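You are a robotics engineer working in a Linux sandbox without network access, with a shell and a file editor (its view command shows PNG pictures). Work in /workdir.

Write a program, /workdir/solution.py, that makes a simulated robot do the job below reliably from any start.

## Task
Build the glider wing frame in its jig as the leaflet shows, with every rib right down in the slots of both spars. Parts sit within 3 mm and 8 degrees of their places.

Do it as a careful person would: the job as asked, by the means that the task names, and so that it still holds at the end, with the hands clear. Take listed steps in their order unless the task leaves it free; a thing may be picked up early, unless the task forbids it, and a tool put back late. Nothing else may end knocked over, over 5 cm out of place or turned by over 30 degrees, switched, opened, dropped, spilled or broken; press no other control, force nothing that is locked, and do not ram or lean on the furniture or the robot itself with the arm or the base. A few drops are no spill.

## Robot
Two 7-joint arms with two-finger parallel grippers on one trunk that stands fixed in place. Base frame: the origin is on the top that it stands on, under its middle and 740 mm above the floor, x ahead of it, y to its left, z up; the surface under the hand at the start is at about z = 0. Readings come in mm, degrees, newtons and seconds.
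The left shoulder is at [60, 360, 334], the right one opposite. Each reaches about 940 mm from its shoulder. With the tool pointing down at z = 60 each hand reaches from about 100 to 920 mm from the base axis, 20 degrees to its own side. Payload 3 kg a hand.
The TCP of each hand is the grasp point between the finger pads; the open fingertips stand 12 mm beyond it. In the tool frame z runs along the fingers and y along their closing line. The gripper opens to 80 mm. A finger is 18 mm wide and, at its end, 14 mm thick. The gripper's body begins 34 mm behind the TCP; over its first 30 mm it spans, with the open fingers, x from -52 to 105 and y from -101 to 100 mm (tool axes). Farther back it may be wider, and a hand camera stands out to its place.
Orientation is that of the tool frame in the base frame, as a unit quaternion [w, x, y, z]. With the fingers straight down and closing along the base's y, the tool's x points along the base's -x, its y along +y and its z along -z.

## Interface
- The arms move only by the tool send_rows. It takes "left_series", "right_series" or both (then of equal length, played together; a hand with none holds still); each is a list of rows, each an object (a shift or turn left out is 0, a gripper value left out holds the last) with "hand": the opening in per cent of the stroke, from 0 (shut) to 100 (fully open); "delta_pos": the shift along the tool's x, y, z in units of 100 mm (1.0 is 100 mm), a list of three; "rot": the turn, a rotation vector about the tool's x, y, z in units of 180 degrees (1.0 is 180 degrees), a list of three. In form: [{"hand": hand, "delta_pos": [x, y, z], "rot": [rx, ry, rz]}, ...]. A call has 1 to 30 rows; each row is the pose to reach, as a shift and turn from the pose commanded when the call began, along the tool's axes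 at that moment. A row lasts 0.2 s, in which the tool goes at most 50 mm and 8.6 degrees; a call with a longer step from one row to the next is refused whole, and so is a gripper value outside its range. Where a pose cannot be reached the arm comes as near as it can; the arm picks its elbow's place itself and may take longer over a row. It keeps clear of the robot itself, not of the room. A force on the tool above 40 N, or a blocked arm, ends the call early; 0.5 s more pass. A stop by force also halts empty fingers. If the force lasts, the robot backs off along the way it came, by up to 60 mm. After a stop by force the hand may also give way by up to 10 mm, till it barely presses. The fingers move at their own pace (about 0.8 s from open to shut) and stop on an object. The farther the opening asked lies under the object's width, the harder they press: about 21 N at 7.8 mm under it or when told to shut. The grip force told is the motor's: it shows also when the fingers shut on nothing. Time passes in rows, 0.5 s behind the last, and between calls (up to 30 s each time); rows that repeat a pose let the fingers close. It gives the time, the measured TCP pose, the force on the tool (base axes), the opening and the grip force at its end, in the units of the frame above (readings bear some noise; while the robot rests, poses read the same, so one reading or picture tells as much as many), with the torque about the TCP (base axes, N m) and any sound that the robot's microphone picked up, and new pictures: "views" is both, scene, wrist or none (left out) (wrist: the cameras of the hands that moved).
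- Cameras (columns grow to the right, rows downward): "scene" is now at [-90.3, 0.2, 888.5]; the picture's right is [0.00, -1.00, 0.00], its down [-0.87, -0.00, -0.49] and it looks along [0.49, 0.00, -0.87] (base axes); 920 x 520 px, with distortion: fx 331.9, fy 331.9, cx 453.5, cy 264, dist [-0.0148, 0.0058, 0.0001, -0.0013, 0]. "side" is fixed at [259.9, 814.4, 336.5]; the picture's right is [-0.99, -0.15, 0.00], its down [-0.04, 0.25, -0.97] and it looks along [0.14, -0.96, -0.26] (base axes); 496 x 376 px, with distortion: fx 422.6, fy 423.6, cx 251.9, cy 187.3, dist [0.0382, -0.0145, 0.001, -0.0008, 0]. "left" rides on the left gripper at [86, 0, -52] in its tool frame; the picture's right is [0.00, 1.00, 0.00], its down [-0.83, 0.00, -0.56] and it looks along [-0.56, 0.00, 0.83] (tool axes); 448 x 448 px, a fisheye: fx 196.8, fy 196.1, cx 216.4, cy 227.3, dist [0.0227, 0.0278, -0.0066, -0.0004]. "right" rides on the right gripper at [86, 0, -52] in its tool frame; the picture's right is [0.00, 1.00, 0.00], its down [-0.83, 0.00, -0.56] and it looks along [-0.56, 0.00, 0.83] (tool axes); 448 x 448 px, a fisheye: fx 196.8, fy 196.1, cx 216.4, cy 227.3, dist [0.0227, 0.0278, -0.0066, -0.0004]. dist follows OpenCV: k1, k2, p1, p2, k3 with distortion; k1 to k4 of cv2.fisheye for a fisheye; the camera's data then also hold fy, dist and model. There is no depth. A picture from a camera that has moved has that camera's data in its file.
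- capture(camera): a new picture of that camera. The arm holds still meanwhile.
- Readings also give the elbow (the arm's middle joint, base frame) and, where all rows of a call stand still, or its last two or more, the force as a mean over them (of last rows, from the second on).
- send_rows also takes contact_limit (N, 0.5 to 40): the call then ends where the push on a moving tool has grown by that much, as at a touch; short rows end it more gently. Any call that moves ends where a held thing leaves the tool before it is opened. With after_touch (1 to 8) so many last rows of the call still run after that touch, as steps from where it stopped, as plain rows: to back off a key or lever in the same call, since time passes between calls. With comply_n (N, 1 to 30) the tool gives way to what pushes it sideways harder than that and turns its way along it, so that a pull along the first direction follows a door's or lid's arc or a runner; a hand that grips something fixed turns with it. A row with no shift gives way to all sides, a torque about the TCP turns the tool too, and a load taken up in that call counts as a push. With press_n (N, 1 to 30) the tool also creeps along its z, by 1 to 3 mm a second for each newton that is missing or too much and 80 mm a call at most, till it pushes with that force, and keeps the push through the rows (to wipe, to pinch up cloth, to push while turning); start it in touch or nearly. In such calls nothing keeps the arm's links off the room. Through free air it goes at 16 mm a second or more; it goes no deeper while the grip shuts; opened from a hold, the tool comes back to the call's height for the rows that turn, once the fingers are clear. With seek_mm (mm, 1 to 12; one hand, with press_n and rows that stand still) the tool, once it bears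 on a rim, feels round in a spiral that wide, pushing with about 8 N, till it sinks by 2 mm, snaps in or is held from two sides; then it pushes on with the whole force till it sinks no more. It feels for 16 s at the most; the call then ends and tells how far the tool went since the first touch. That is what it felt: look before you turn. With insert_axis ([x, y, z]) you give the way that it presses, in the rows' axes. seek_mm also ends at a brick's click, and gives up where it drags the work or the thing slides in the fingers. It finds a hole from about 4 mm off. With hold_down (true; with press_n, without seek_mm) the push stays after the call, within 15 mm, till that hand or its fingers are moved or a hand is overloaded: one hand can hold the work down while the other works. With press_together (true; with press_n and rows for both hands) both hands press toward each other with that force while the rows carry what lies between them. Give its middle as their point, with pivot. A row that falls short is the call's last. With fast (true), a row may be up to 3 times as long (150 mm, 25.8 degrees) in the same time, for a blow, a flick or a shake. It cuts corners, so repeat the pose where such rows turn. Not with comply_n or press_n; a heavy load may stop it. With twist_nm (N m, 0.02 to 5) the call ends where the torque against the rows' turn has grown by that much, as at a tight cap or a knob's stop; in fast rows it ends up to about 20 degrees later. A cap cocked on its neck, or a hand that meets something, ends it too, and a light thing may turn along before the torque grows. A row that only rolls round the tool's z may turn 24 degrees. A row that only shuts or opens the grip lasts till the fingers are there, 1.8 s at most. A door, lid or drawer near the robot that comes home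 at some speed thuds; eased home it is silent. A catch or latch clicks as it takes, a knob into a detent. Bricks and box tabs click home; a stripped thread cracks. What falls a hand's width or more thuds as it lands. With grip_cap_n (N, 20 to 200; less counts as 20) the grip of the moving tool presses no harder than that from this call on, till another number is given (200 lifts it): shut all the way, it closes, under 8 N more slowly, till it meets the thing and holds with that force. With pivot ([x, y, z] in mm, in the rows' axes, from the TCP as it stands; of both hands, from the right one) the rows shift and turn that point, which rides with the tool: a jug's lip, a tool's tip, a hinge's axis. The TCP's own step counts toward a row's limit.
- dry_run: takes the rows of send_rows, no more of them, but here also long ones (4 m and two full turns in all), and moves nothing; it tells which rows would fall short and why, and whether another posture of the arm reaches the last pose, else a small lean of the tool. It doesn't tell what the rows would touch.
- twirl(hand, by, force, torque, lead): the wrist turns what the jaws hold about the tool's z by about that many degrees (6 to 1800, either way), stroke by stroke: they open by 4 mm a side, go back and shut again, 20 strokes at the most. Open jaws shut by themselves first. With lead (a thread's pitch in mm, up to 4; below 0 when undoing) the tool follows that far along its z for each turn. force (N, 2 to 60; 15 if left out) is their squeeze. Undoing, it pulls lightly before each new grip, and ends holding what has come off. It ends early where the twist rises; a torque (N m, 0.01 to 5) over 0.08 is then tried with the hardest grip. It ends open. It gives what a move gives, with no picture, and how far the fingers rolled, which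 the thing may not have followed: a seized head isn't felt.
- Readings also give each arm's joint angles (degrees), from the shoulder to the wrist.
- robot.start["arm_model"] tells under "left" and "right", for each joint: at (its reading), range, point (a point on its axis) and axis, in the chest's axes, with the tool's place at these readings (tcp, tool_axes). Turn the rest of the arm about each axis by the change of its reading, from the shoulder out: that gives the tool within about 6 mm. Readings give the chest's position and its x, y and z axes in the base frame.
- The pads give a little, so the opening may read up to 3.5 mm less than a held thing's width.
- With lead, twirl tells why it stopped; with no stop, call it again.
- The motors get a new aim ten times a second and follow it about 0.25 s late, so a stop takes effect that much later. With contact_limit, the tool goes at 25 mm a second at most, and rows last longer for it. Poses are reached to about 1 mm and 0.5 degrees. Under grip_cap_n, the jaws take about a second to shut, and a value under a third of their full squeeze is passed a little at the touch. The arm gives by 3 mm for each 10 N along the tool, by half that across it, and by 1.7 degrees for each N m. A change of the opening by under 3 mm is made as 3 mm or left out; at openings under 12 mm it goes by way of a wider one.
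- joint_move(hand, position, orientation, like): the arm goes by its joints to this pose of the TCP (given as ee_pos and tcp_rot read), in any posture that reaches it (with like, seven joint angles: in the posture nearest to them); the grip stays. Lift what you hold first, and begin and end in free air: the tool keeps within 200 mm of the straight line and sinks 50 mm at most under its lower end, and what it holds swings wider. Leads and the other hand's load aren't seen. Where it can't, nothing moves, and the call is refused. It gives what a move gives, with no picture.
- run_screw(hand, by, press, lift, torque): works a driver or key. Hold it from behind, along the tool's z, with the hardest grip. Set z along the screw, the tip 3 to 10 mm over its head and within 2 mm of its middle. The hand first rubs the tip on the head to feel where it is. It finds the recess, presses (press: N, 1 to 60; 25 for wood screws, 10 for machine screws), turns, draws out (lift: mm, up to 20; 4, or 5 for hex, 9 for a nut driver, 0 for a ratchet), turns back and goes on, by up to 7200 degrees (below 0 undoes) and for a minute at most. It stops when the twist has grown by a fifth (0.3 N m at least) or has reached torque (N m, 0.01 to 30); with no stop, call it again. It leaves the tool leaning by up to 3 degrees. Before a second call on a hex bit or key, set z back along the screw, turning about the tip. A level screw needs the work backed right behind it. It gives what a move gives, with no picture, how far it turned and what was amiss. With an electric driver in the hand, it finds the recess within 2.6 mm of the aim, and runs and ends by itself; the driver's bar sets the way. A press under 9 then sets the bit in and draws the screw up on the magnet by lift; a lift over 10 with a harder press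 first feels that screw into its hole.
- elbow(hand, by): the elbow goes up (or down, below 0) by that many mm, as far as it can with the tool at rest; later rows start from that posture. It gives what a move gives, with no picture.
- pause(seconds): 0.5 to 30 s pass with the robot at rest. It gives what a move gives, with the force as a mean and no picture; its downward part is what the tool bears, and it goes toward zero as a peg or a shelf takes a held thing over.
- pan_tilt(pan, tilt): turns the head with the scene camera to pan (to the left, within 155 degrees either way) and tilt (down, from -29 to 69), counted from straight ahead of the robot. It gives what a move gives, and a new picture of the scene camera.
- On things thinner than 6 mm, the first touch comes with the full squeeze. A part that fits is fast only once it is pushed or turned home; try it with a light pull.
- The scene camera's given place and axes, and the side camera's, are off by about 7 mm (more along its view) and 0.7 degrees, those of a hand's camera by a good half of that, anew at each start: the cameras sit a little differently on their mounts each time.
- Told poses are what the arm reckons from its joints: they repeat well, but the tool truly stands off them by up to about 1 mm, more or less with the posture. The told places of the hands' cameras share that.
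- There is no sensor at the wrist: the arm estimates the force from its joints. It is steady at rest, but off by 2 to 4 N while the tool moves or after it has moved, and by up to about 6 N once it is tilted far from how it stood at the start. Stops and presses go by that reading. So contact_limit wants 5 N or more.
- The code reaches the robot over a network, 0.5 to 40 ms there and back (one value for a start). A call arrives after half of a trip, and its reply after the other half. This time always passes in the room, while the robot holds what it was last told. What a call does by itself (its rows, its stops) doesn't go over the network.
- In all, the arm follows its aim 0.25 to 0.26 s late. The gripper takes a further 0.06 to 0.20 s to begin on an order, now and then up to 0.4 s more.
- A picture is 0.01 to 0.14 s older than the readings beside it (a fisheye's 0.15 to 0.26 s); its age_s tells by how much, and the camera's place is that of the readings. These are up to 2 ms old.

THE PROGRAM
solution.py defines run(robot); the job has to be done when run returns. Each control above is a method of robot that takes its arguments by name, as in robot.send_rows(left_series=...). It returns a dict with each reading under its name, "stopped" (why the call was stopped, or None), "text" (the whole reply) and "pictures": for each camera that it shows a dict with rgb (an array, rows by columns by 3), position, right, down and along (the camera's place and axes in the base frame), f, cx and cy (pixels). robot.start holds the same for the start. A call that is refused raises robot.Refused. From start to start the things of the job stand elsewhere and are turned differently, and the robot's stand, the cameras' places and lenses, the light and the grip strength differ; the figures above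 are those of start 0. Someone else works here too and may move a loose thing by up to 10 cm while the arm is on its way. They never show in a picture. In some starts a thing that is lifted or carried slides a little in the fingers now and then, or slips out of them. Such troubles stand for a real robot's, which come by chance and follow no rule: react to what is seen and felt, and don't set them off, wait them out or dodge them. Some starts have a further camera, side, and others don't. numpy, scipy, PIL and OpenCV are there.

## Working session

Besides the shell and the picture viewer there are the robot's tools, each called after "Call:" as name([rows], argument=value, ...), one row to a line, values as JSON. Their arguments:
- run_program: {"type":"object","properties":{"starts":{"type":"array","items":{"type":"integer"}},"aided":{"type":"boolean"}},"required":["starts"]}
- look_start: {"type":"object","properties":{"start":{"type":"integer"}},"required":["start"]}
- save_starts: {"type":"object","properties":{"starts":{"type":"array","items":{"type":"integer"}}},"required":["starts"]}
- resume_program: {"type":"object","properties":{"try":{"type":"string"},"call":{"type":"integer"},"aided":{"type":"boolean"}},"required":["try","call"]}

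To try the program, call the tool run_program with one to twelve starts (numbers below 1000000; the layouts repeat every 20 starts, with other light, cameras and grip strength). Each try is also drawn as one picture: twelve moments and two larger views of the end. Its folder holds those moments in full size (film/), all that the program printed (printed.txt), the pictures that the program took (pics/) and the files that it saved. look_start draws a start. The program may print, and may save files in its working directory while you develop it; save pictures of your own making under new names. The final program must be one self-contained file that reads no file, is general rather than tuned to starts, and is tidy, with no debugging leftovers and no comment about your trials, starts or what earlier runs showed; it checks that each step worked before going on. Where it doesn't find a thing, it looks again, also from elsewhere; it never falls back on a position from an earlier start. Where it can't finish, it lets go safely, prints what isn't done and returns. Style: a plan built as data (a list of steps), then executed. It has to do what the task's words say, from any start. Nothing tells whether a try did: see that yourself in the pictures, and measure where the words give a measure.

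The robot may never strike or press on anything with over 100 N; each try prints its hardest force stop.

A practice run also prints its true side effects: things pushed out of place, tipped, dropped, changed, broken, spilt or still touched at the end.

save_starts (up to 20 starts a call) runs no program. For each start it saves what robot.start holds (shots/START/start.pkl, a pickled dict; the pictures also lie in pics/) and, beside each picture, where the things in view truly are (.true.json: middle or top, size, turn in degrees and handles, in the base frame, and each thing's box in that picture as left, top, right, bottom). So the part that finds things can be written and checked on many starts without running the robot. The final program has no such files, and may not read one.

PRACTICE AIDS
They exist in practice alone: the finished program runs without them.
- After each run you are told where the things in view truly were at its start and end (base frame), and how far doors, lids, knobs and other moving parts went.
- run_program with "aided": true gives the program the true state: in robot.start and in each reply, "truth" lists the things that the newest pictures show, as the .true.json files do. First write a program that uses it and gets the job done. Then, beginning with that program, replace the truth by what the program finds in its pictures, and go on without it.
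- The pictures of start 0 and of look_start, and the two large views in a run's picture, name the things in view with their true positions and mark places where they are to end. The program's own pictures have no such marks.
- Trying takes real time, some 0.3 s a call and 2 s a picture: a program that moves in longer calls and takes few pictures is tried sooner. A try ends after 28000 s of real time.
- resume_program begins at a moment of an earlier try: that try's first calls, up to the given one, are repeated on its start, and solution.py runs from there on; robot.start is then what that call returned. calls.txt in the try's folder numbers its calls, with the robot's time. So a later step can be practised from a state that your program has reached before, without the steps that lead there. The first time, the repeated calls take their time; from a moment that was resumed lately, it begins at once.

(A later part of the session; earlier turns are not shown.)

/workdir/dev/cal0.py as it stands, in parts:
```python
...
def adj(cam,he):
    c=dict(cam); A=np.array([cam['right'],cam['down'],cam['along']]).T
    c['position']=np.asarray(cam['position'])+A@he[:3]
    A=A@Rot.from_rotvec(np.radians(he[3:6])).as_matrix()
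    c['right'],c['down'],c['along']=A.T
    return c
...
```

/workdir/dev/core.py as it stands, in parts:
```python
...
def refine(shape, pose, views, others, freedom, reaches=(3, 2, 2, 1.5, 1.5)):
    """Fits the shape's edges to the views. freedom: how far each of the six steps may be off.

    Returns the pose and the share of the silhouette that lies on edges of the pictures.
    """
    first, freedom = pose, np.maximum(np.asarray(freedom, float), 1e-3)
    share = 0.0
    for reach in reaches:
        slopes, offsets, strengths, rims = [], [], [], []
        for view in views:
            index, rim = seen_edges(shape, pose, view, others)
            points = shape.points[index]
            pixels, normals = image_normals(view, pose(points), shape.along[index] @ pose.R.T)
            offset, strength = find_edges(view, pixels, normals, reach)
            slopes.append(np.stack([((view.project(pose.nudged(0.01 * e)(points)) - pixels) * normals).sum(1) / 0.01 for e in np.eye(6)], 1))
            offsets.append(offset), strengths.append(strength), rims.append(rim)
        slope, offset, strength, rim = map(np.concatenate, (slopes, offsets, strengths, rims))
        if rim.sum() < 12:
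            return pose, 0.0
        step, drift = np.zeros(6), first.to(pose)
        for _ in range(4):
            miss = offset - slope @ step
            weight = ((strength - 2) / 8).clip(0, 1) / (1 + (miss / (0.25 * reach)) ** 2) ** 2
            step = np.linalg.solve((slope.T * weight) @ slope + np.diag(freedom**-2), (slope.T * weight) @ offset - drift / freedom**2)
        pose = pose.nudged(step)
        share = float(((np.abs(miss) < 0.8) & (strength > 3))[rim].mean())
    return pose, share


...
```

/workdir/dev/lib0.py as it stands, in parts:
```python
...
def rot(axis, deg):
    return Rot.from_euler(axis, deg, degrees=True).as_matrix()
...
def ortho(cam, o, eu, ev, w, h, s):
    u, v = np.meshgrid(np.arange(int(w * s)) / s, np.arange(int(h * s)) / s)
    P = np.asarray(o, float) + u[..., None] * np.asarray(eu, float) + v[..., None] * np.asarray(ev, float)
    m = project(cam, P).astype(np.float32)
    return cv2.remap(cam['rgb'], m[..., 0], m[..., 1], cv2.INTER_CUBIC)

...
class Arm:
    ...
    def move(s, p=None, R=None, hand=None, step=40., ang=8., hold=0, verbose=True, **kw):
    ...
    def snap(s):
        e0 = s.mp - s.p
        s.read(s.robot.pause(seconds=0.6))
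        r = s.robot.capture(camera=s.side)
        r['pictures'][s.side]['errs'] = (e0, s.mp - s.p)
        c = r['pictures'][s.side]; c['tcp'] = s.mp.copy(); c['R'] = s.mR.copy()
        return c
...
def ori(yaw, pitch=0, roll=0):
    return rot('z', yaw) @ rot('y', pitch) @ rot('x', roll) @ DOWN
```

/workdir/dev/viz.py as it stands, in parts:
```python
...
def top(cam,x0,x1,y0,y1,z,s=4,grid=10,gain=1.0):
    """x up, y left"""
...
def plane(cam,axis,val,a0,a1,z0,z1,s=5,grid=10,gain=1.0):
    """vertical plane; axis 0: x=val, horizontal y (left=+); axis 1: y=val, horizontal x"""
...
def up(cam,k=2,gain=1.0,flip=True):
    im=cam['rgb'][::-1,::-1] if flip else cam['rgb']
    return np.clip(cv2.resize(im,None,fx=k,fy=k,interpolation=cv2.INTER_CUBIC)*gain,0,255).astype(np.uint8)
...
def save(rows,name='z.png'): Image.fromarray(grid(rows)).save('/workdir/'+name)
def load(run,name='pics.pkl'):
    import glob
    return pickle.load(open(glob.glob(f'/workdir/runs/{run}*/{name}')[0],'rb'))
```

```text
   push 17.6/0 16.3/3 16.1/6 14.3/8 11.0/8 10.2/12 9.0/16 8.9/22 (8.8) (8.8) (8.7) 8.6/25 (8.5) (8.4) (8.4) 8.3/26 (8.0) (7.5) (7.4) 3.0/0
   push 9.4/0 6.4/-0 3.5/0 3.8/2 3.0/5
   push 4.0/-0 3.9/4 3.0/10 0.5/10 0.3/16 0.3/22
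   push 2.9/1 1.3/5 1.3/11 1.2/18 1.2/22
rib 345 [287.0, -255.0, 23.0] -90.0 1 [9.0, 36.0]
    rib -300 gripped rel [ 32.   0. -16.] -90.0 1 gap 5.6
    lifted rel [ 32.   0. -17.] -90.0 1 gap 5.6
    above rel [ 33.   0. -18.] -90.0 1 gap 5.6
   push 18.7/5 17.6/8 16.0/10 14.2/14 7.2/4 5.5/2
   push 9.4/-0 7.1/1 4.2/2 2.3/2
   push 4.3/0 2.3/3 1.0/8 0.7/13 0.6/20 0.5/28
   ## rib -300 stopped in row 4 (right hand): the force on the tool passed its limit at 42 N (the readings are from after the stop); the commanded pose is now the measured one []
   push 2.6/2 1.1/5 1.0/13 1.0/19 1.1/-0 0.8/35
rib -300 [287.0, 44.0, 23.0] -90.0 0 [9.0, 36.0]
    carbon tube gripped rel [ -0.   0. -12.] -90.0 0 gap 7.1
    lifted rel [  0.   0. -12.] -90.0 0 gap 7.1
    above rel [ -1.  -0. -12.] -90.0 0 gap 7.1
   push 10.4/0 6.3/1 3.6/0 1.0/0 0.7/8 0.7/14
carbon tube [277.0, -107.0, 32.0] -90.0 0
saddle near leaflet

start 15: the program ran to its end; ended at 407 s after 327 calls; force stops 0; side effects: none; picture: runs/027_start15/film.png
truly, at the start (base frame, mm): main spar middle [521.0, -55.0, 20.0], turned -90.0 degrees; rear spar middle [485.0, -55.0, 17.0], turned -90.0 degrees; wing rib middle [367.0, 290.0, 22.0], turned -90.0 degrees; wing rib middle [375.0, 245.0, 24.0], turned -90.0 degrees; wing rib middle [371.0, 200.0, 23.0], turned -90.0 degrees; wing rib middle [371.0, -310.0, 23.0], turned -90.0 degrees; wing rib middle [367.0, -355.0, 22.0], turned -90.0 degrees; wing rib middle [375.0, -400.0, 24.0], turned -90.0 degrees; carbon tube middle [449.0, -55.0, 14.0], turned -90.0 degrees; servo saddle middle [640.0, -330.0, 20.0], turned 147.0 degrees; leaflet middle [647.0, -55.0, 133.0], turned -90.0 degrees; film carton middle [500.0, -530.0,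 30.0], turned 180.0 degrees; balsa carton middle [500.0, 420.0, 30.0], turned 0.0 degrees
truly, at the end (base frame, mm): main spar middle [517.0, -56.0, 20.0], turned -90.0 degrees; rear spar middle [317.0, -55.0, 16.0], turned -90.0 degrees; wing rib middle [287.0, -205.0, 23.0], turned -90.0 degrees; wing rib middle [295.0, -86.0, 25.0], turned -89.0 degrees; wing rib middle [291.0, -146.0, 24.0], turned -89.0 degrees; wing rib middle [291.0, 35.0, 24.0], turned -90.0 degrees; wing rib middle [287.0, 94.0, 23.0], turned -89.0 degrees; wing rib middle [295.0, -25.0, 25.0], turned -90.0 degrees; carbon tube middle [277.0, -56.0, 32.0], turned -90.0 degrees; servo saddle middle [640.0, -330.0, 20.0], turned 147.0 degrees; film carton middle [500.0, -530.0, 30.0], turned 180.0 degrees; balsa carton middle [500.0, 420.0, 30.0], turned 0.0 degrees; leaflet middle [647.0, -55.0, 133.0], turned -90.0 degrees; clip-in motor middle [525.0, 666.0, 35.0], turned -90.0 degrees
 -90.0 0 gap 5.8
    lifted rel [ 40.  -0. -15.] -90.0 0 gap 5.8
    above rel [ 41.  -0. -13.] -90.0 3 gap 5.8
   push 17.7/0 15.2/-1 12.3/-1 9.2/0 8.2/5 5.7/5
   push 11.7/5 9.8/7 6.7/7 6.1/13 1.9/11
   push 3.6/0 1.6/1 1.1/7 1.1/14 0.7/18 0.6/26
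   push 2.8/-0 1.5/4 0.8/10 0.8/19 0.7/24
rib 300 [295.0, -86.0, 25.0] -89.0 2 [9.0, 40.0]
    rib -345 gripped rel [ 40.   0. -14.] -90.0 0 gap 5.8
    lifted rel [ 39.  -0. -15.] -90.0 0 gap 5.8
    above rel [ 41.  -0. -12.] -90.0 4 gap 5.8
   push 18.3/1 14.8/2 12.3/2 8.6/3 7.3/8 6.1/8
   push 10.8/5 8.8/7 6.5/10 2.7/10
   push 3.7/2 1.7/3 1.3/12 0.5/18 0.4/25
   push 2.2/2 1.1/5 0.9/14 0.9/22
rib -345 [295.0, -26.0, 25.0] -90.0 1 [9.0, 40.0]
    rib 255 gripped rel [ 36.   0. -15.] -90.0 0 gap 5.8
    lifted rel [ 36.   0. -16.] -90.0 0 gap 5.6
    above rel [ 37.  -0. -13.] -90.0 3 gap 5.6
   push 18.2/-0 15.2/-1 11.7/1 8.9/-0 8.0/4 6.4/5 4.6/6
   push 12.6/8 12.2/12 9.8/15 4.9/10 4.3/15 3.3/16 2.4/16
   push 4.3/1 1.6/1 1.5/6 1.4/10 1.1/20 0.9/26
   push 2.8/1 2.5/7 2.3/14 1.0/17 1.0/24
rib 255 [291.0, -146.0, 24.0] -89.0 3 [9.0, 39.0]
    rib -255 gripped rel [ 36.  -1. -15.] -90.0 0 gap 5.8
    lifted rel [ 36.  -1. -16.] -90.0 0 gap 5.8
    above rel [ 38.  -1. -13.] -90.0 3 gap 5.6
   push 17.6/2 15.3/2 11.7/2 8.8/3 7.1/6 5.7/6
   push 11.9/7 10.8/12 7.9/14 6.0/18 2.4/14
   push 4.5/3 1.5/4 1.3/11 1.1/18 1.0/27
   push 2.8/3 2.4/10 1.5/15 0.7/19 0.6/28
rib -255 [291.0, 35.0, 24.0] -90.0 1 [9.0, 38.0]
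    rib 345 gripped rel [ 32.   0. -16.] -90.0 0 gap 5.6
    lifted rel [ 32.   0. -16.] -90.0 0 gap 5.6
    above rel [ 33.   0. -15.] -90.0 3 gap 5.6
   push 18.4/1 15.9/-0 12.4/-1 9.5/0 8.5/4 6.2/6 4.4/6
   push 12.2/7 9.2/8 6.5/9 3.7/9 2.4/9
   push 4.8/-0 1.5/1 1.2/5 1.1/12 1.1/18 1.0/25
   push 2.3/1 1.9/7 1.3/9 1.2/16 1.1/22
rib 345 [287.0, -204.0, 23.0] -90.0 1 [9.0, 36.0]
    rib -300 gripped rel [ 32.  -1. -16.] -90.0 1 gap 5.6
    lifted rel [ 31.   0. -16.] -90.0 1 gap 5.6
    above rel [ 33.  -1. -14.] -90.0 3 gap 5.6
   push 17.5/2 14.9/2 12.0/3 9.3/2 7.9/6 5.9/7
   push 9.5/2 7.0/3 6.6/10 3.8/11 3.0/11
   push 3.7/2 1.5/4 1.4/10 1.3/18 1.3/25
   push 3.2/5 2.7/12 1.2/14 1.1/22
rib -300 [287.0, 95.0, 23.0] -89.0 2 [9.0, 36.0]
    carbon tube gripped rel [  0.  -0. -11.] -90.0 0 gap 6.8
    lifted rel [  0.  -0. -11.] -90.0 0 gap 6.8
    above rel [ -0.  -1. -11.] -90.0 0 gap 6.8
   push 10.2/1 7.5/0 4.3/1 1.1/0 0.2/4 0.1/11 0.0/20
carbon tube [277.0, -56.0, 32.0] -90.0 0
saddle near leaflet
```

```bash
cd /workdir && for i in 4 5 6 7 8 9 10 11 12 13 14 15; do echo "== $i"; grep -E '!!|##|EMPTY' runs/027_start$i/printed.txt | sed 's/(the readings are.*measured one//' | cut -c1-190; done; head -14 runs/027_start15/printed.txt | cut -c1-200; for i in 4 5 6 7 8 9 10 11 12 13 14 15; do echo "== $i $(grep -E 'above' runs/027_start$i/printed.txt | sed 's/.*rel//; s/gap.*//; s/-90.0//; s/\.//g; s/  */ /g' | tr '\n' '|')"; done
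```

```text
== 4
   !! moved main spar 35.7 main spar [521.0, -55.0, 20.0] -90.0 -> [518.0, -55.0, 20.0] -90.0 22
== 5
   !! moved main spar 35.5 main spar [521.0, -55.0, 20.0] -90.0 -> [518.0, -55.0, 20.0] -90.0 23
== 6
   !! moved main spar 37.2 main spar [521.0, -55.0, 20.0] -90.0 -> [518.0, -55.0, 20.0] -90.0 22
   ## rib 300 stopped in row 4 (left hand): the force on the tool passed its limit at 40 N  []
   !! moved rib -300 380.2 wing rib [288.0, -205.0, 30.0] -90.0 -> [287.0, -205.0, 23.0] -90.0 2
== 7
   !! moved main spar 35.0 main spar [521.0, -55.0, 20.0] -90.0 -> [518.0, -55.0, 20.0] -90.0 23
   ## rib 300 stopped in row 4 (left hand): the force on the tool passed its limit at 40 N  []
   ## rib -345 stopped in row 2 (right hand): the force on the tool passed its limit at 40 N  []
== 8
   !! moved main spar 36.0 main spar [521.0, -105.0, 20.0] -90.0 -> [518.0, -105.0, 20.0] -90.0 22
== 9
   !! moved main spar 35.3 main spar [521.0, -55.0, 20.0] -90.0 -> [518.0, -55.0, 20.0] -90.0 23
== 10
   !! moved main spar 37.8 main spar [521.0, -55.0, 20.0] -90.0 -> [518.0, -55.0, 20.0] -90.0 23
   ## rib -345 stopped in row 3 (right hand): the force on the tool passed its limit at 40 N  []
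   ## rib -345 stopped in row 1 (right hand): the force on the tool passed its limit at 40 N  []
   ## rib -255 stopped in row 4 (right hand): the force on the tool passed its limit at 41 N  []
   !! moved rib -255 271.2 main spar [255.0, -55.0, 19.0] -90.0 -> [255.0, -55.0, 27.0] -90.0 4
   !! moved rib -255 271.2 wing rib [295.0, -25.0, 25.0] -90.0 -> [295.0, -25.0, 34.0] -90.0 3
   !! moved rib -255 272.2 main spar [255.0, -55.0, 27.0] -90.0 -> [255.0, -55.0, 19.0] -90.0 2
   !! moved rib -255 272.2 wing rib [295.0, -25.0, 34.0] -90.0 -> [295.0, -25.0, 25.0] -90.0 0
== 11
   !! moved main spar 35.3 main spar [521.0, -55.0, 20.0] -90.0 -> [518.0, -55.0, 21.0] -90.0 22
   !! moved rib -300 369.0 wing rib [289.0, -204.0, 32.0] -90.0 -> [287.0, -205.0, 26.0] -90.0 1
== 12
   !! moved main spar 35.0 main spar [521.0, -55.0, 20.0] -90.0 -> [518.0, -55.0, 20.0] -90.0 23
== 13
   !! moved main spar 36.0 main spar [521.0, -55.0, 20.0] -90.0 -> [518.0, -55.0, 20.0] -90.0 23
== 14
   !! moved main spar 35.6 main spar [521.0, -105.0, 20.0] -90.0 -> [518.0, -105.0, 20.0] -90.0 22
   ## rib 345 stopped in row 2 (left hand): the force on the tool passed its limit at 45 N  []
   ## rib -300 stopped in row 4 (right hand): the force on the tool passed its limit at 42 N  []
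== 15
   !! moved main spar 33.9 main spar [521.0, -55.0, 20.0] -90.0 -> [525.0, -56.0, 20.0] -90.0 30
   !! moved main spar 35.7 main spar [525.0, -56.0, 20.0] -90.0 -> [520.0, -56.0, 20.0] -90.0 0
   EMPTY
   !! moved main spar 36.6 main spar [520.0, -56.0, 20.0] -90.0 -> [517.0, -56.0, 20.0] -90.0 30
    rear spar gripped rel [ 1. -0. -7.] -90.0 9 gap 4.4
    lifted rel [ 1. -1. -7.] -90.0 8 gap 4.4
    above rel [-0. -1. -7.] -90.0 1 gap 4.4
   push 9.6/-2 7.3/-0 3.8/-1 0.7/0 0.1/5 0.0/13
rear spar [317.0, -55.0, 16.0] -90.0 0
   !! moved main spar 33.9 main spar [521.0, -55.0, 20.0] -90.0 -> [525.0, -56.0, 20.0] -90.0 30
   !! moved main spar 35.7 main spar [525.0, -56.0, 20.0] -90.0 -> [520.0, -56.0, 20.0] -90.0 0
    main spar gripped rel [  5.   1. -21.] -90.0 0 gap 0.0
   EMPTY
   !! moved main spar 36.6 main spar [520.0, -56.0, 20.0] -90.0 -> [517.0, -56.0, 20.0] -90.0 30
    rib 300 gripped rel [ 40.   0. -14.] -90.0 0 gap 5.8
    lifted rel [ 40.  -0. -15.] -90.0 0 gap 5.8
    above rel [ 41.  -0. -13.] -90.0 3 gap 5.8
   push 17.7/0 15.2/-1 12.3/-1 9.2/0 8.2/5 5.7/5
== 4  [-0 0 -7] 0 | [ 0 0 -10] 0 | [ 41 -0 -12] 3 | [ 40 0 -12] 3 | [ 36 0 -13] 4 | [ 37 -0 -13] 3 | [ 33 -0 -14] 4 | [ 33 1 -15] 3 | [ -0 -0 -11] 0 |
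== 5  [ 1 -1 -7] 1 | [ 1 0 -10] 1 | [ 41 -0 -12] 4 | [ 40 0 -13] 3 | [ 37 -0 -14] 3 | [ 38 -0 -14] 4 | [ 33 -0 -15] 3 | [ 34 -0 -15] 4 | [ 0 -1 -11] 0 |
== 6  [ 0 -0 -7] 0 | [ -0 0 -11] 0 | [ 41 0 -12] 3 | [ 41 0 -12] 4 | [ 36 -0 -13] 4 | [ 37 -0 -14] 3 | [ 32 -0 -14] 3 | [ 33 -0 -15] 3 | [ 0 -0 -11] 0 |
== 7  [-0 0 -8] 0 | [ -0 0 -11] 1 | [ 41 -0 -12] 4 | [ 40 0 -12] 3 | [ 37 0 -13] 3 | [ 36 1 -13] 3 | [ 31 0 -12] 3 | [ 33 1 -14] 3 | [ 0 -0 -10] 0 |
== 8  [-0 0 -7] 1 | [ 0 0 -10] 0 | [ 41 -0 -12] 3 | [ 41 0 -12] 3 | [ 36 0 -12] 4 | [ 37 0 -13] 4 | [ 32 0 -14] 3 | [ 33 0 -14] 4 | [ -1 0 -11] 0 |
== 9  [ 0 1 -7] 0 | [ 1 -1 -10] 1 | [ 41 0 -12] 3 | [ 40 0 -11] 3 | [ 38 0 -14] 3 | [ 38 -0 -14] 3 | [ 34 -0 -15] 4 | [ 32 0 -15] 4 | [ 1 -0 -11] 0 |
== 10  [-0 0 -8] 1 | [ 0 0 -10] 0 | [ 41 -0 -12] 3 | [ 40 -1 -12] 3 | [ 37 0 -14] 3 | [ 37 -0 -13] 3 | [ 33 0 -15] 3 | [ 32 -0 -14] 3 | [ 0 -1 -10] 0 |
== 11  [-0 -0 -7] 1 | [-0 -1 -9] 0 | [ 41 0 -12] 3 | [ 41 0 -12] 3 | [ 37 0 -13] 3 | [ 37 0 -14] 3 | [ 34 -1 -14] 3 | [ 33 1 -15] 3 | [ -0 0 -11] 0 |
== 12  [-0 -1 -7] 1 | [ 0 -0 -10] 1 | [ 42 -0 -12] 4 | [ 40 1 -14] 1 | [ 36 0 -13] 4 | [ 37 0 -14] 3 | [ 34 -0 -14] 3 | [ 32 -0 -15] 3 | [ -0 0 -11] 2 |
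== 13  [-1 0 -7] 1 | [ 0 -0 -10] 0 | [ 41 -0 -12] 4 | [ 41 0 -12] 4 | [ 37 0 -14] 3 | [ 38 -1 -13] 4 | [ 33 0 -14] 3 | [ 32 -0 -15] 3 | [ -0 0 -11] 0 |
== 14  [-0 -0 -7] 1 | [ 0 -0 -10] 0 | [ 41 0 -13] 3 | [ 42 -0 -11] 4 | [ 37 0 -16] 1 | [ 37 -0 -13] 3 | [ 34 0 -14] 3 | [ 33 0 -18] 1 | [ -1 -0 -12] 0 |
== 15  [-0 -1 -7] 1 | [ 41 -0 -13] 3 | [ 41 -0 -12] 4 | [ 37 -0 -13] 3 | [ 38 -1 -13] 3 | [ 33 0 -15] 3 | [ 33 -1 -14] 3 | [ -0 -1 -11] 0 |
```

```bash
cd /workdir
cd dev && python - <<'E'
from viz import *
import pickle
rows=[]
for r in range(4):
    row=[]
    for c in range(3):
        i=[0,3,5,6,7,9,10,13,16,17,18,19][r*3+c]
        s=pickle.load(open(f'/workdir/shots/{i}/start.pkl','rb'))
        cam=s['pictures']['scene']
        im=ortho(cam,(780,520,10),(0,-1,0),(-1,0,0),1150,660,0.45)
        cv2.putText(im,str(i),(5,20),0,.7,(255,0,0),2); row.append(im)
    rows.append(row)
save(rows)
E
```

```text
(no output)
```

View /workdir/z.png

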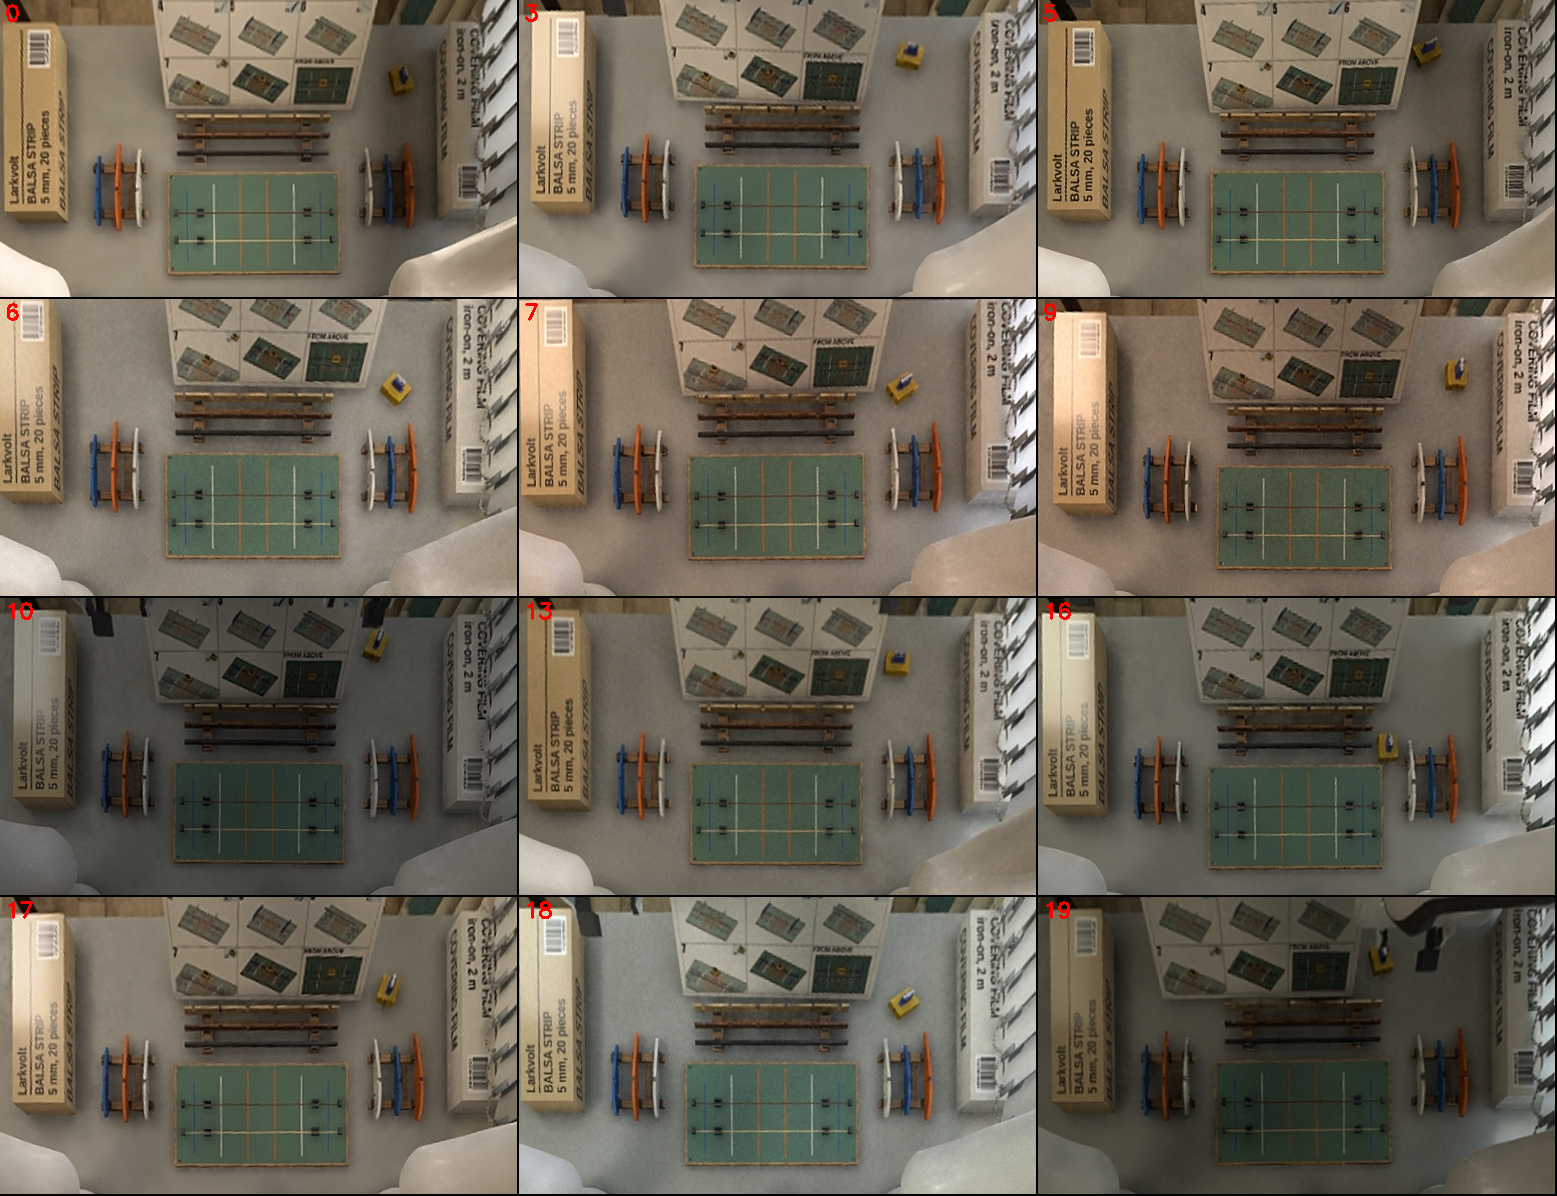

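```bash
cd /workdir && cat > dev/e28.py <<'E'

def run(robot):
    L, R = Arm(robot, 'left'), Arm(robot, 'right'); P = {}
    def mv(A, *a, **k):
        r = A.move(*a, verbose=False, **k); e = np.linalg.norm(A.mp - A.p)
        if e > 3 or r['stopped']: print('off', e, r['stopped'], r['text'][-500:])
    def shot(A, name, other=None):
        c = A.snap(); c['side'] = A.side
        if other: c['other'] = (other.mp.copy(), other.mR.copy(), other.gap)
        P[name] = c
    for A, s in ((L, 1), (R, -1)): mv(A, A.p + [-100, 0, 20]); mv(A, [520, -55 + s * 340, 260], ori(0))
    P['scene'] = robot.pan_tilt(pan=-5, tilt=62)['pictures']['scene']
    # leaflet from its right side, saddle
    mv(R, [600, -400, 200], ori(0)); shot(R, 'lf0'); mv(R, [700, -400, 200], ori(0)); shot(R, 'lf1')
    mv(R, [760, -400, 190], ori(0)); shot(R, 'lf2')
    mv(R, [640, -410, 200], ori(0)); mv(R, [640, -410, 150], ori(0, 0, 15)); shot(R, 'lf3')
    mv(R, [450, -380, 200], ori(0)); mv(R, [420, -300, 100], ori(0, 10)); shot(R, 'rack0')
    mv(R, [400, -300, 130], ori(-70, 0)); shot(R, 'rack1')
    mv(R, [420, -170, 110], ori(0, 0)); shot(R, 'rack2')
    # the right hand seen by the left camera
    mv(R, [400, -170, 200], ori(0))
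    mv(L, [420, 250, 260], ori(0)); mv(L, [400, 150, 230], ori(-90)); mv(L, [400, 60, 180], ori(-90, -40)); shot(L, 'h0', R)
    for yaw in (45, 90, 135, 0, -45, -90):
        mv(R, R=ori(yaw)); shot(L, f'h{yaw}', R)
    mv(R, hand=20, hold=3); shot(L, 'hs', R)
    print(robot.dry_run(right_series=[dict(delta_pos=[0, 9, 0])]))
    pickle.dump(P, open('pics.pkl', 'wb'))
E
cat dev/lib0.py dev/core.py dev/lib1.py dev/e28.py > solution.py
```

```text
(no output)
```

Call:
run_program(starts=[0], aided=true)

```text
start 0: the program ran to its end; ended at 57 s after 56 calls; force stops 0; side effects: none; picture: runs/028_start0/film.png
truly, at the start (base frame, mm): main spar middle [521.0, -55.0, 20.0], turned -90.0 degrees; rear spar middle [485.0, -55.0, 17.0], turned -90.0 degrees; wing rib middle [367.0, 290.0, 22.0], turned -90.0 degrees; wing rib middle [375.0, 245.0, 24.0], turned -90.0 degrees; wing rib middle [371.0, 200.0, 23.0], turned -90.0 degrees; wing rib middle [371.0, -310.0, 23.0], turned -90.0 degrees; wing rib middle [367.0, -355.0, 22.0], turned -90.0 degrees; wing rib middle [375.0, -400.0, 24.0], turned -90.0 degrees; carbon tube middle [449.0, -55.0, 14.0], turned -90.0 degrees; servo saddle middle [614.0, -390.0, 20.0], turned -166.0 degrees; leaflet middle [649.0, -71.0, 133.0], turned -90.0 degrees; balsa carton middle [500.0, 420.0, 30.0], turned 0.0 degrees; film carton middle [500.0, -530.0, 30.0], turned 180.0 degrees
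truly, at the end (base frame, mm): main spar middle [521.0, -55.0, 20.0], turned -90.0 degrees; rear spar middle [485.0, -55.0, 17.0], turned -90.0 degrees; wing rib middle [367.0, 290.0, 22.0], turned -90.0 degrees; wing rib middle [375.0, 245.0, 24.0], turned -90.0 degrees; wing rib middle [371.0, 200.0, 23.0], turned -90.0 degrees; wing rib middle [371.0, -310.0, 23.0], turned -90.0 degrees; wing rib middle [367.0, -355.0, 22.0], turned -90.0 degrees; wing rib middle [375.0, -400.0, 24.0], turned -90.0 degrees; carbon tube middle [449.0, -55.0, 14.0], turned -90.0 degrees; servo saddle middle [614.0, -390.0, 20.0], turned -166.0 degrees; leaflet middle [649.0, -71.0, 133.0], turned -90.0 degrees; balsa carton middle [500.0, 420.0, 30.0], turned 0.0 degrees; film carton middle [500.0, -530.0, 30.0], turned 180.0 degrees
{'stopped': None, 'text': 'right hand would fall short: row 1 (row 1: the arm is stretched; short by 459.0 mm and 0.0 degrees; no clear posture reaches the last pose from here)', 'right hand would fall short': 'row 1 (row 1: the arm is stretched; short by 459.0 mm and 0.0 degrees; no clear posture reaches the last pose from here)', 'truth': [{'name': 'main spar', 'centre': [521.0, -55.0, 20.0], 'size': [340.0, 5.0, 20.0], 'yaw': -90.0, 'tilt': 0, 'foot_top_z': [10.0, 30.0]}, {'name': 'rear spar', 'centre': [485.0, -55.0, 17.0], 'size': [340.0, 5.0, 14.0], 'yaw': -90.0, 'tilt': 0, 'foot_top_z': [10.0, 24.0]}, {'name': 'wing rib', 'centre': [367.0, 290.0, 22.0], 'size': [6.0, 160.0, 27.0], 'yaw': -90.0, 'tilt': 0, 'foot_top_z': [8.0, 35.0]}, {'name': 'wing rib', 'centre': [375.0, 245.0, 24.0], 'size': [6.0, 200.0, 31.0], 'yaw': -90.0, 'tilt': 0, 'foot_top_z': [8.0, 39.0]}, {'name': 'wing rib', 'centre': [371.0, 200.0, 23.0], 'size': [6.0, 180.0, 29.0], 'yaw':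 -90.0, 'tilt': 0, 'foot_top_z': [8.0, 37.0]}, {'name': 'wing rib', 'centre': [371.0, -310.0, 23.0], 'size': [6.0, 180.0, 29.0], 'yaw': -90.0, 'tilt': 0, 'foot_top_z': [8.0, 37.0]}, {'name': 'wing rib', 'centre': [367.0, -355.0, 22.0], 'size': [6.0, 160.0, 27.0], 'yaw': -90.0, 'tilt': 0, 'foot_top_z': [8.0, 35.0]}, {'name': 'wing rib', 'centre': [375.0, -400.0, 24.0], 'size': [6.0, 200.0, 31.0], 'yaw': -90.0, 'tilt': 0, 'foot_top_z': [8.0, 39.0]}, {'name': 'carbon tube', 'centre': [449.0, -55.0, 14.0], 'size': [340.0, 8.0, 8.0], 'yaw': -90.0, 'tilt': 0, 'foot_top_z': [10.0, 18.0]}, {'name': 'servo saddle', 'centre': [614.0, -390.0, 20.0], 'size': [52.0, 40.0, 40.0], 'yaw': -166.0, 'tilt': 0, 'foot_top_z': [0.0, 40.0]}, {'name': 'leaflet', 'centre': [649.0, -71.0, 133.0], 'size': [420.0, 193.0, 265.0], 'yaw': -90.0, 'tilt': 0, 'foot_top_z': [0.0, 265.0]}, {'name': 'balsa carton', 'centre': [500.0, 420.0, 30.0], 'size': [400.0, 110.0, 60.0], 'yaw': 0.0, 'tilt': 0, 'foot_top_z': [0.0, 60.0]}, {'name': 'film carton', 'centre': [500.0, -530.0, 30.0], 'size': [400.0, 110.0, 60.0], 'yaw': 180.0, 'tilt': 0, 'foot_top_z': [0.0, 60.0]}], 'pictures': {}}
```

```bash
cd /workdir/dev && python - <<'E'
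from viz import *
P=load('028')
save([[up(P[n],1.2,1.5) for n in ('lf0','lf2','lf3')],[up(P[n],1.2,1.4) for n in ('rack0','rack1','rack2')]])
save([[up(P[n],1.2,1.0) for n in ('h0','h45','h90')],[up(P[n],1.2,1.0) for n in ('h135','h-45','h-90')]],'z2.png')
E
```

```text
(no output)
```

View /workdir/z.png

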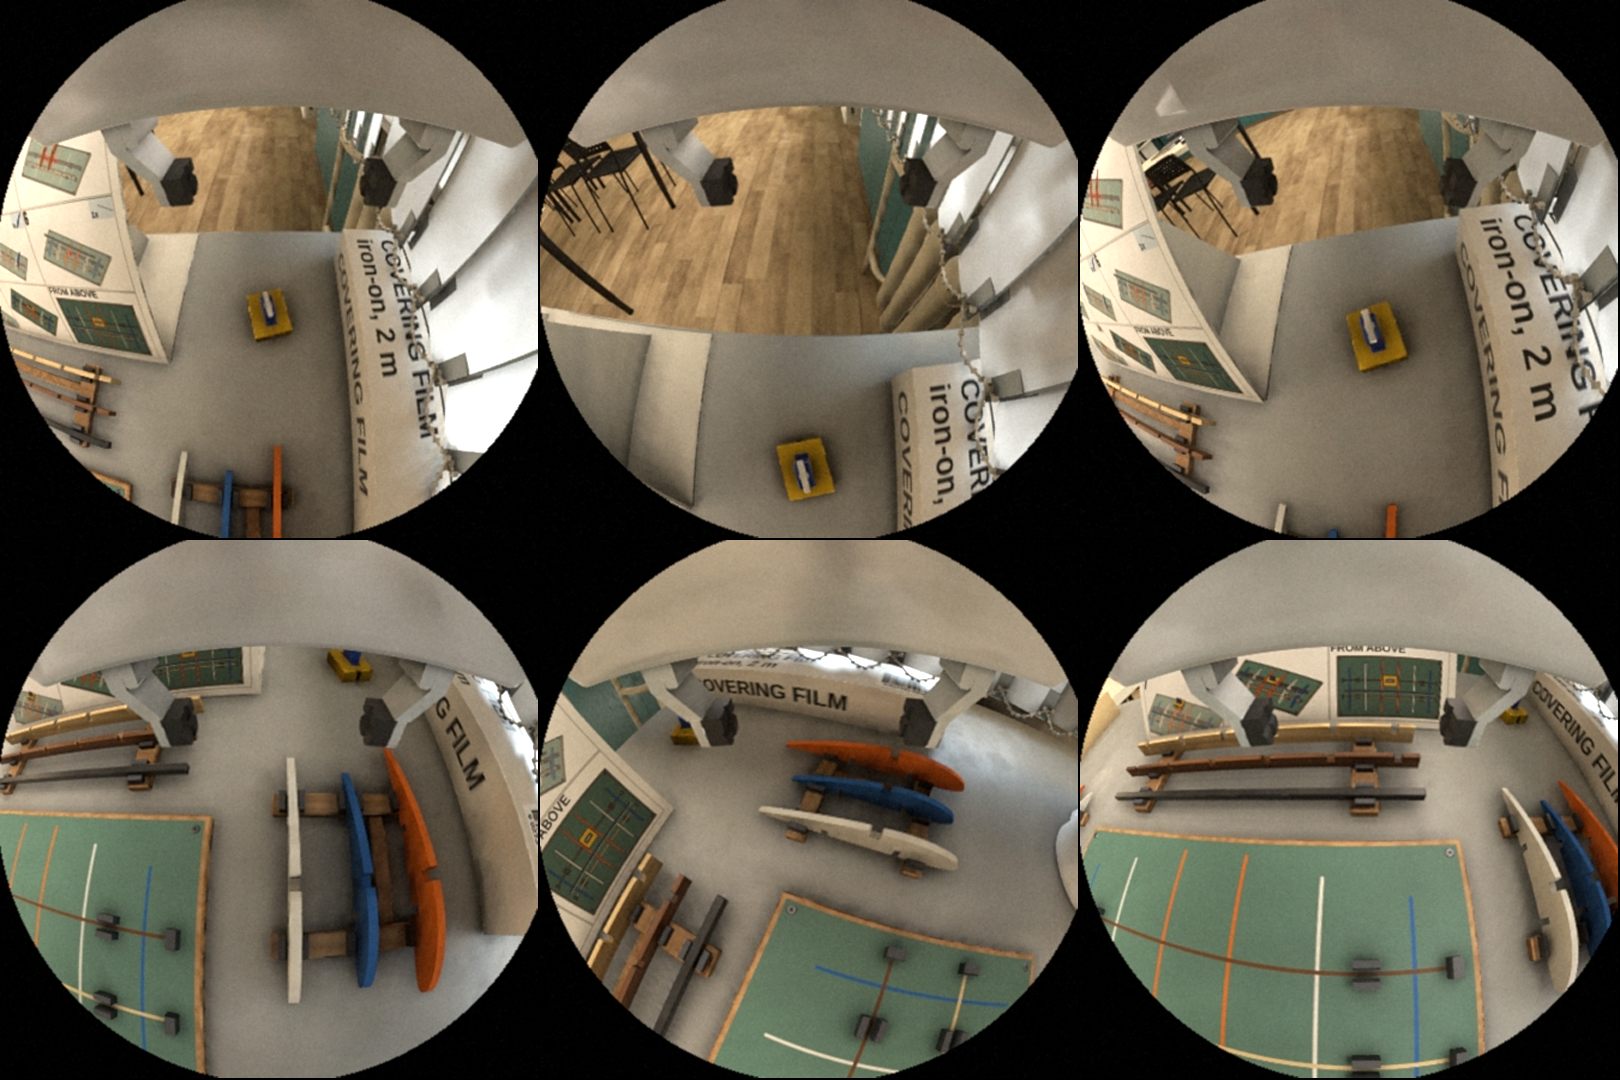

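View /workdir/z2.png

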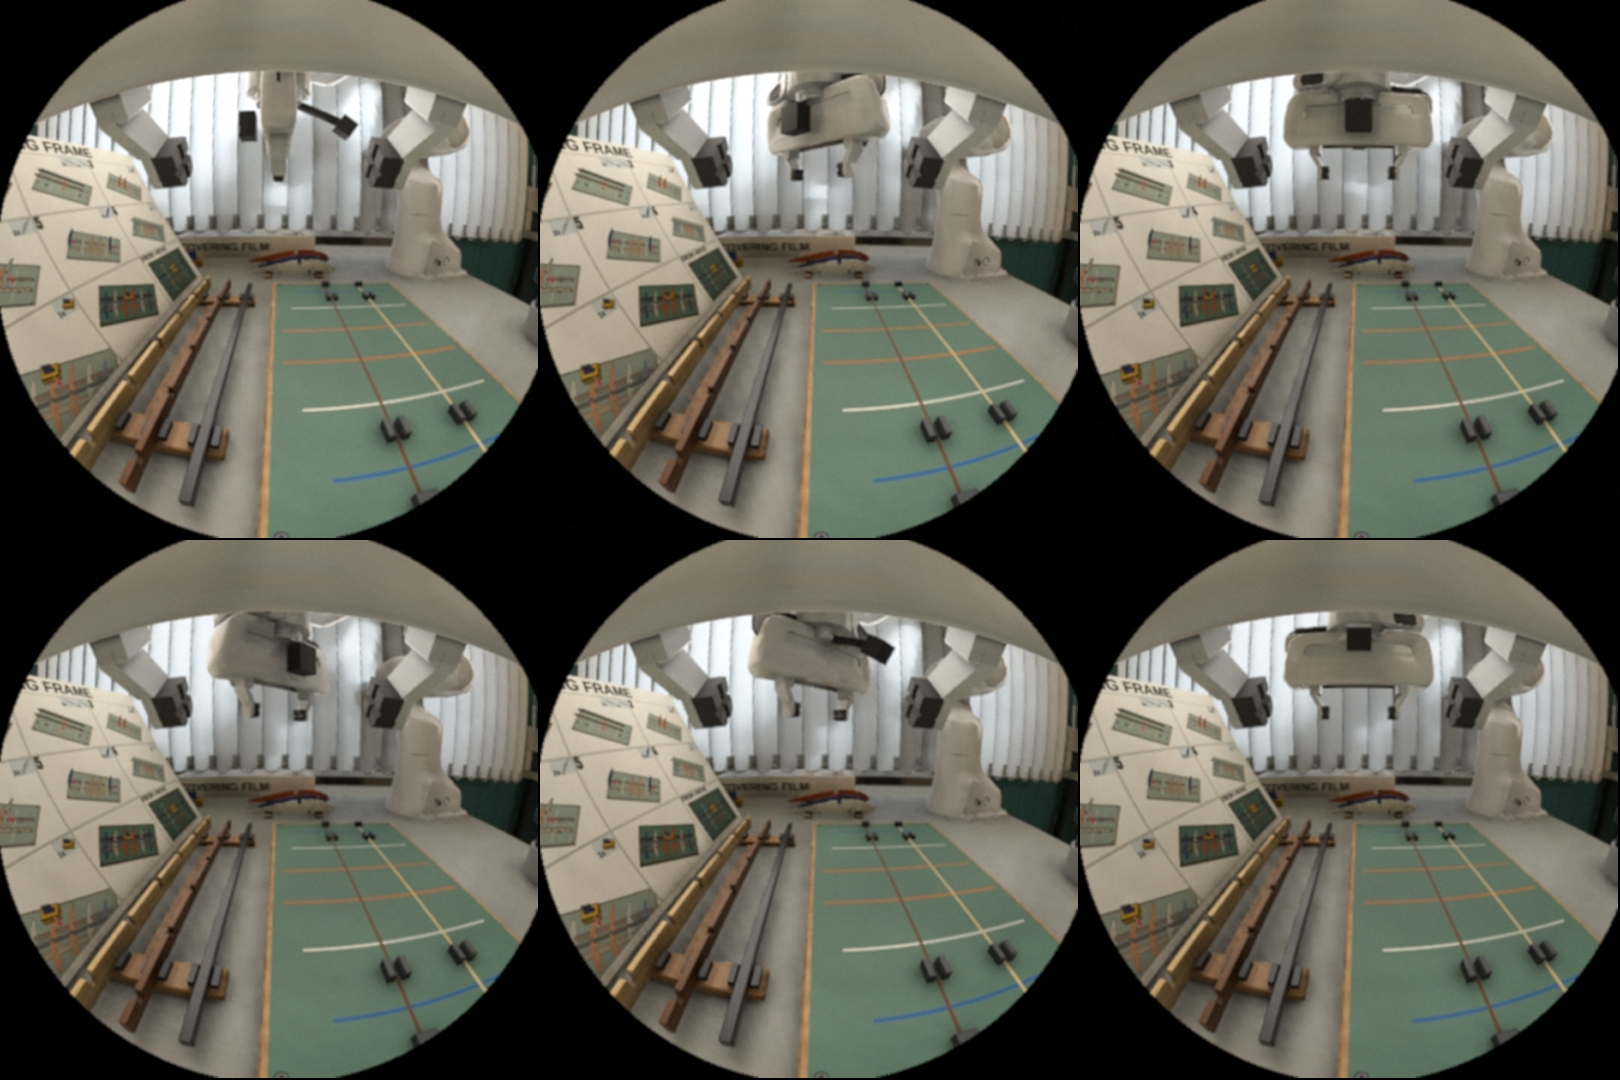

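```bash
cd /workdir/dev && python - <<'E'
from viz import *
import cal0,pickle
he={s:pickle.load(open(f'/workdir/dev/he0{s}.pkl','rb')) for s in('left','right')}
OFF=dict(left=[.13,1.1,.72],right=[-1.95,.8,-.2])
def C(c,side):
    c2=cal0.adj(c,he[side]); c2['position']=c2['position']-OFF[side]; return c2
P=load('028')
a=[plane(C(P[n],'left'),1,-170,280,520,170,330,3,20) for n in ('h0','hs')]
b=plane(C(P['h90'],'left'),1,-170,280,520,170,330,3,20)
Q=load('023'); print(Q.keys())
save([[a[0],b],[a[1]]+[up(Q[n],1.07,1.5) for n in ('s1',)]])
E
```

```text
dict_keys(['s0', 's1', 's2', 's3', 's4', 's5'])
```

View /workdir/z.png

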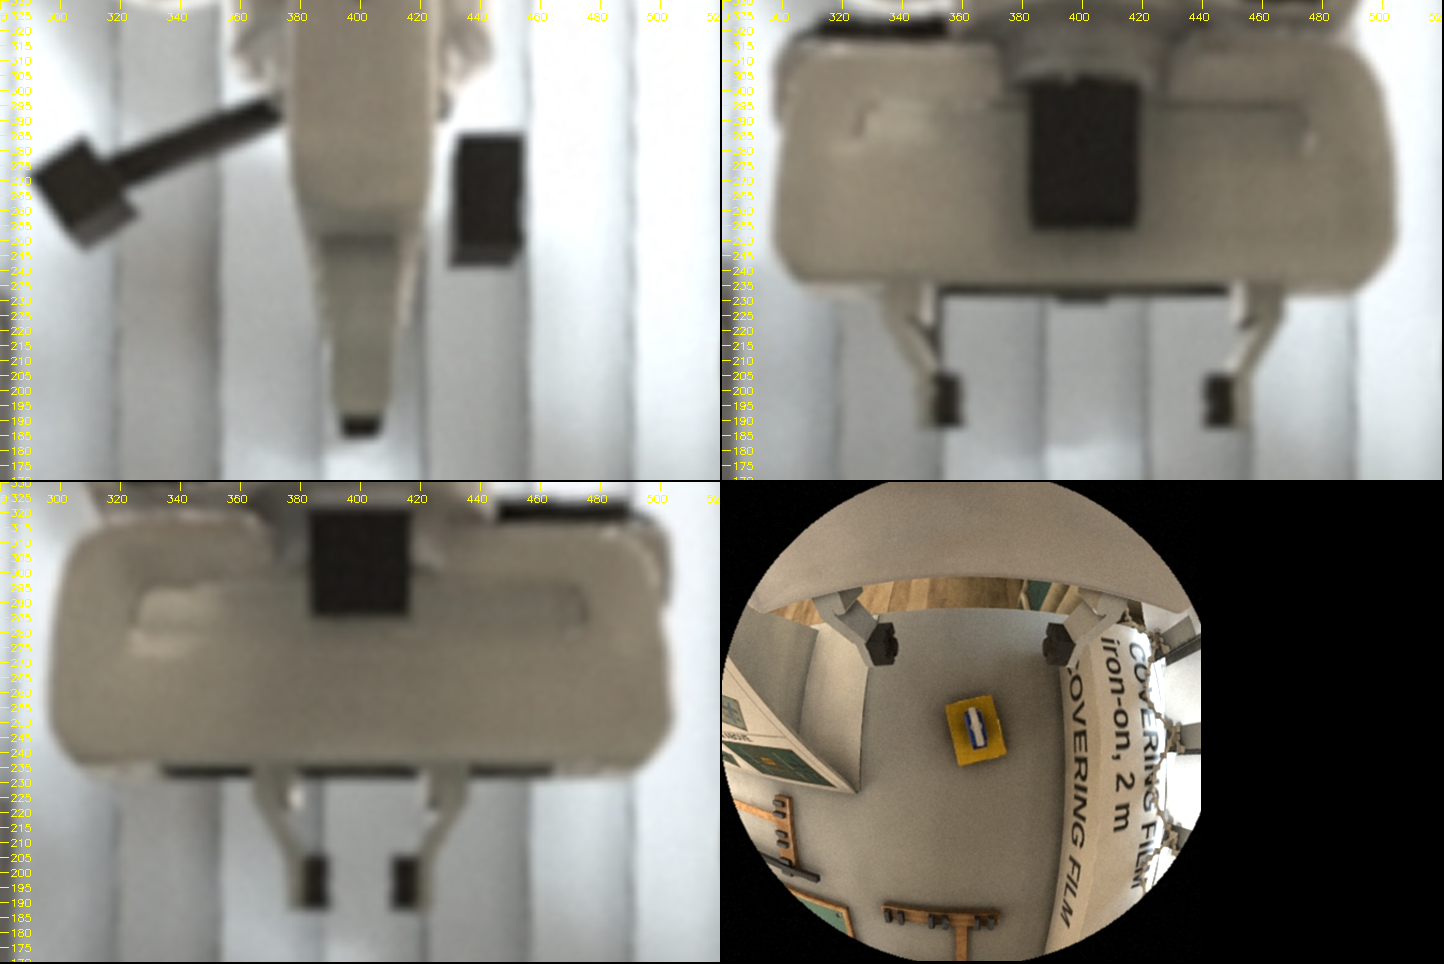

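```bash
cd /workdir/dev && cat > cc.py <<'E'
from viz import *
import cal0,pickle
he={s:pickle.load(open(f'/workdir/dev/he0{s}.pkl','rb')) for s in('left','right')}
OFF=dict(left=[.13,1.1,.72],right=[-1.95,.8,-.2])
def C(c,side):
    c2=cal0.adj(c,he[side]); c2['position']=c2['position']-OFF[side]; return c2
def local(cam,p,yaw):
    c=dict(cam); R=rot('z',yaw); c['position']=R.T@(np.array(cam['position'])-p)
    for k in('right','down','along'): c[k]=R.T@np.array(cam[k])
    return c
E
python - <<'E'
from cc import *
Q=load('023')
L={n:local(C(Q[n],'right'),[614,-390,0],14) for n in Q}
for n in L: print(n,L[n]['position'].round(0))
save([[top(L[n],-35,35,-30,30,17,4,10,1.6) for n in L],[top(L[n],-35,35,-30,30,36,4,10,1.6) for n in L],[plane(L[n],1,0,-30,30,-5,55,4,10,1.6) for n in L],[plane(L[n],0,-26,-30,30,-5,55,4,10,1.6) for n in L]])
E
```

```text
s0 [-76.  25. 157.]
s1 [-16.  10. 189.]
s2 [-111.   33.   95.]
s3 [-151.   43.   66.]
s4 [-42. 109. 157.]
s5 [-21. 115. 126.]
```

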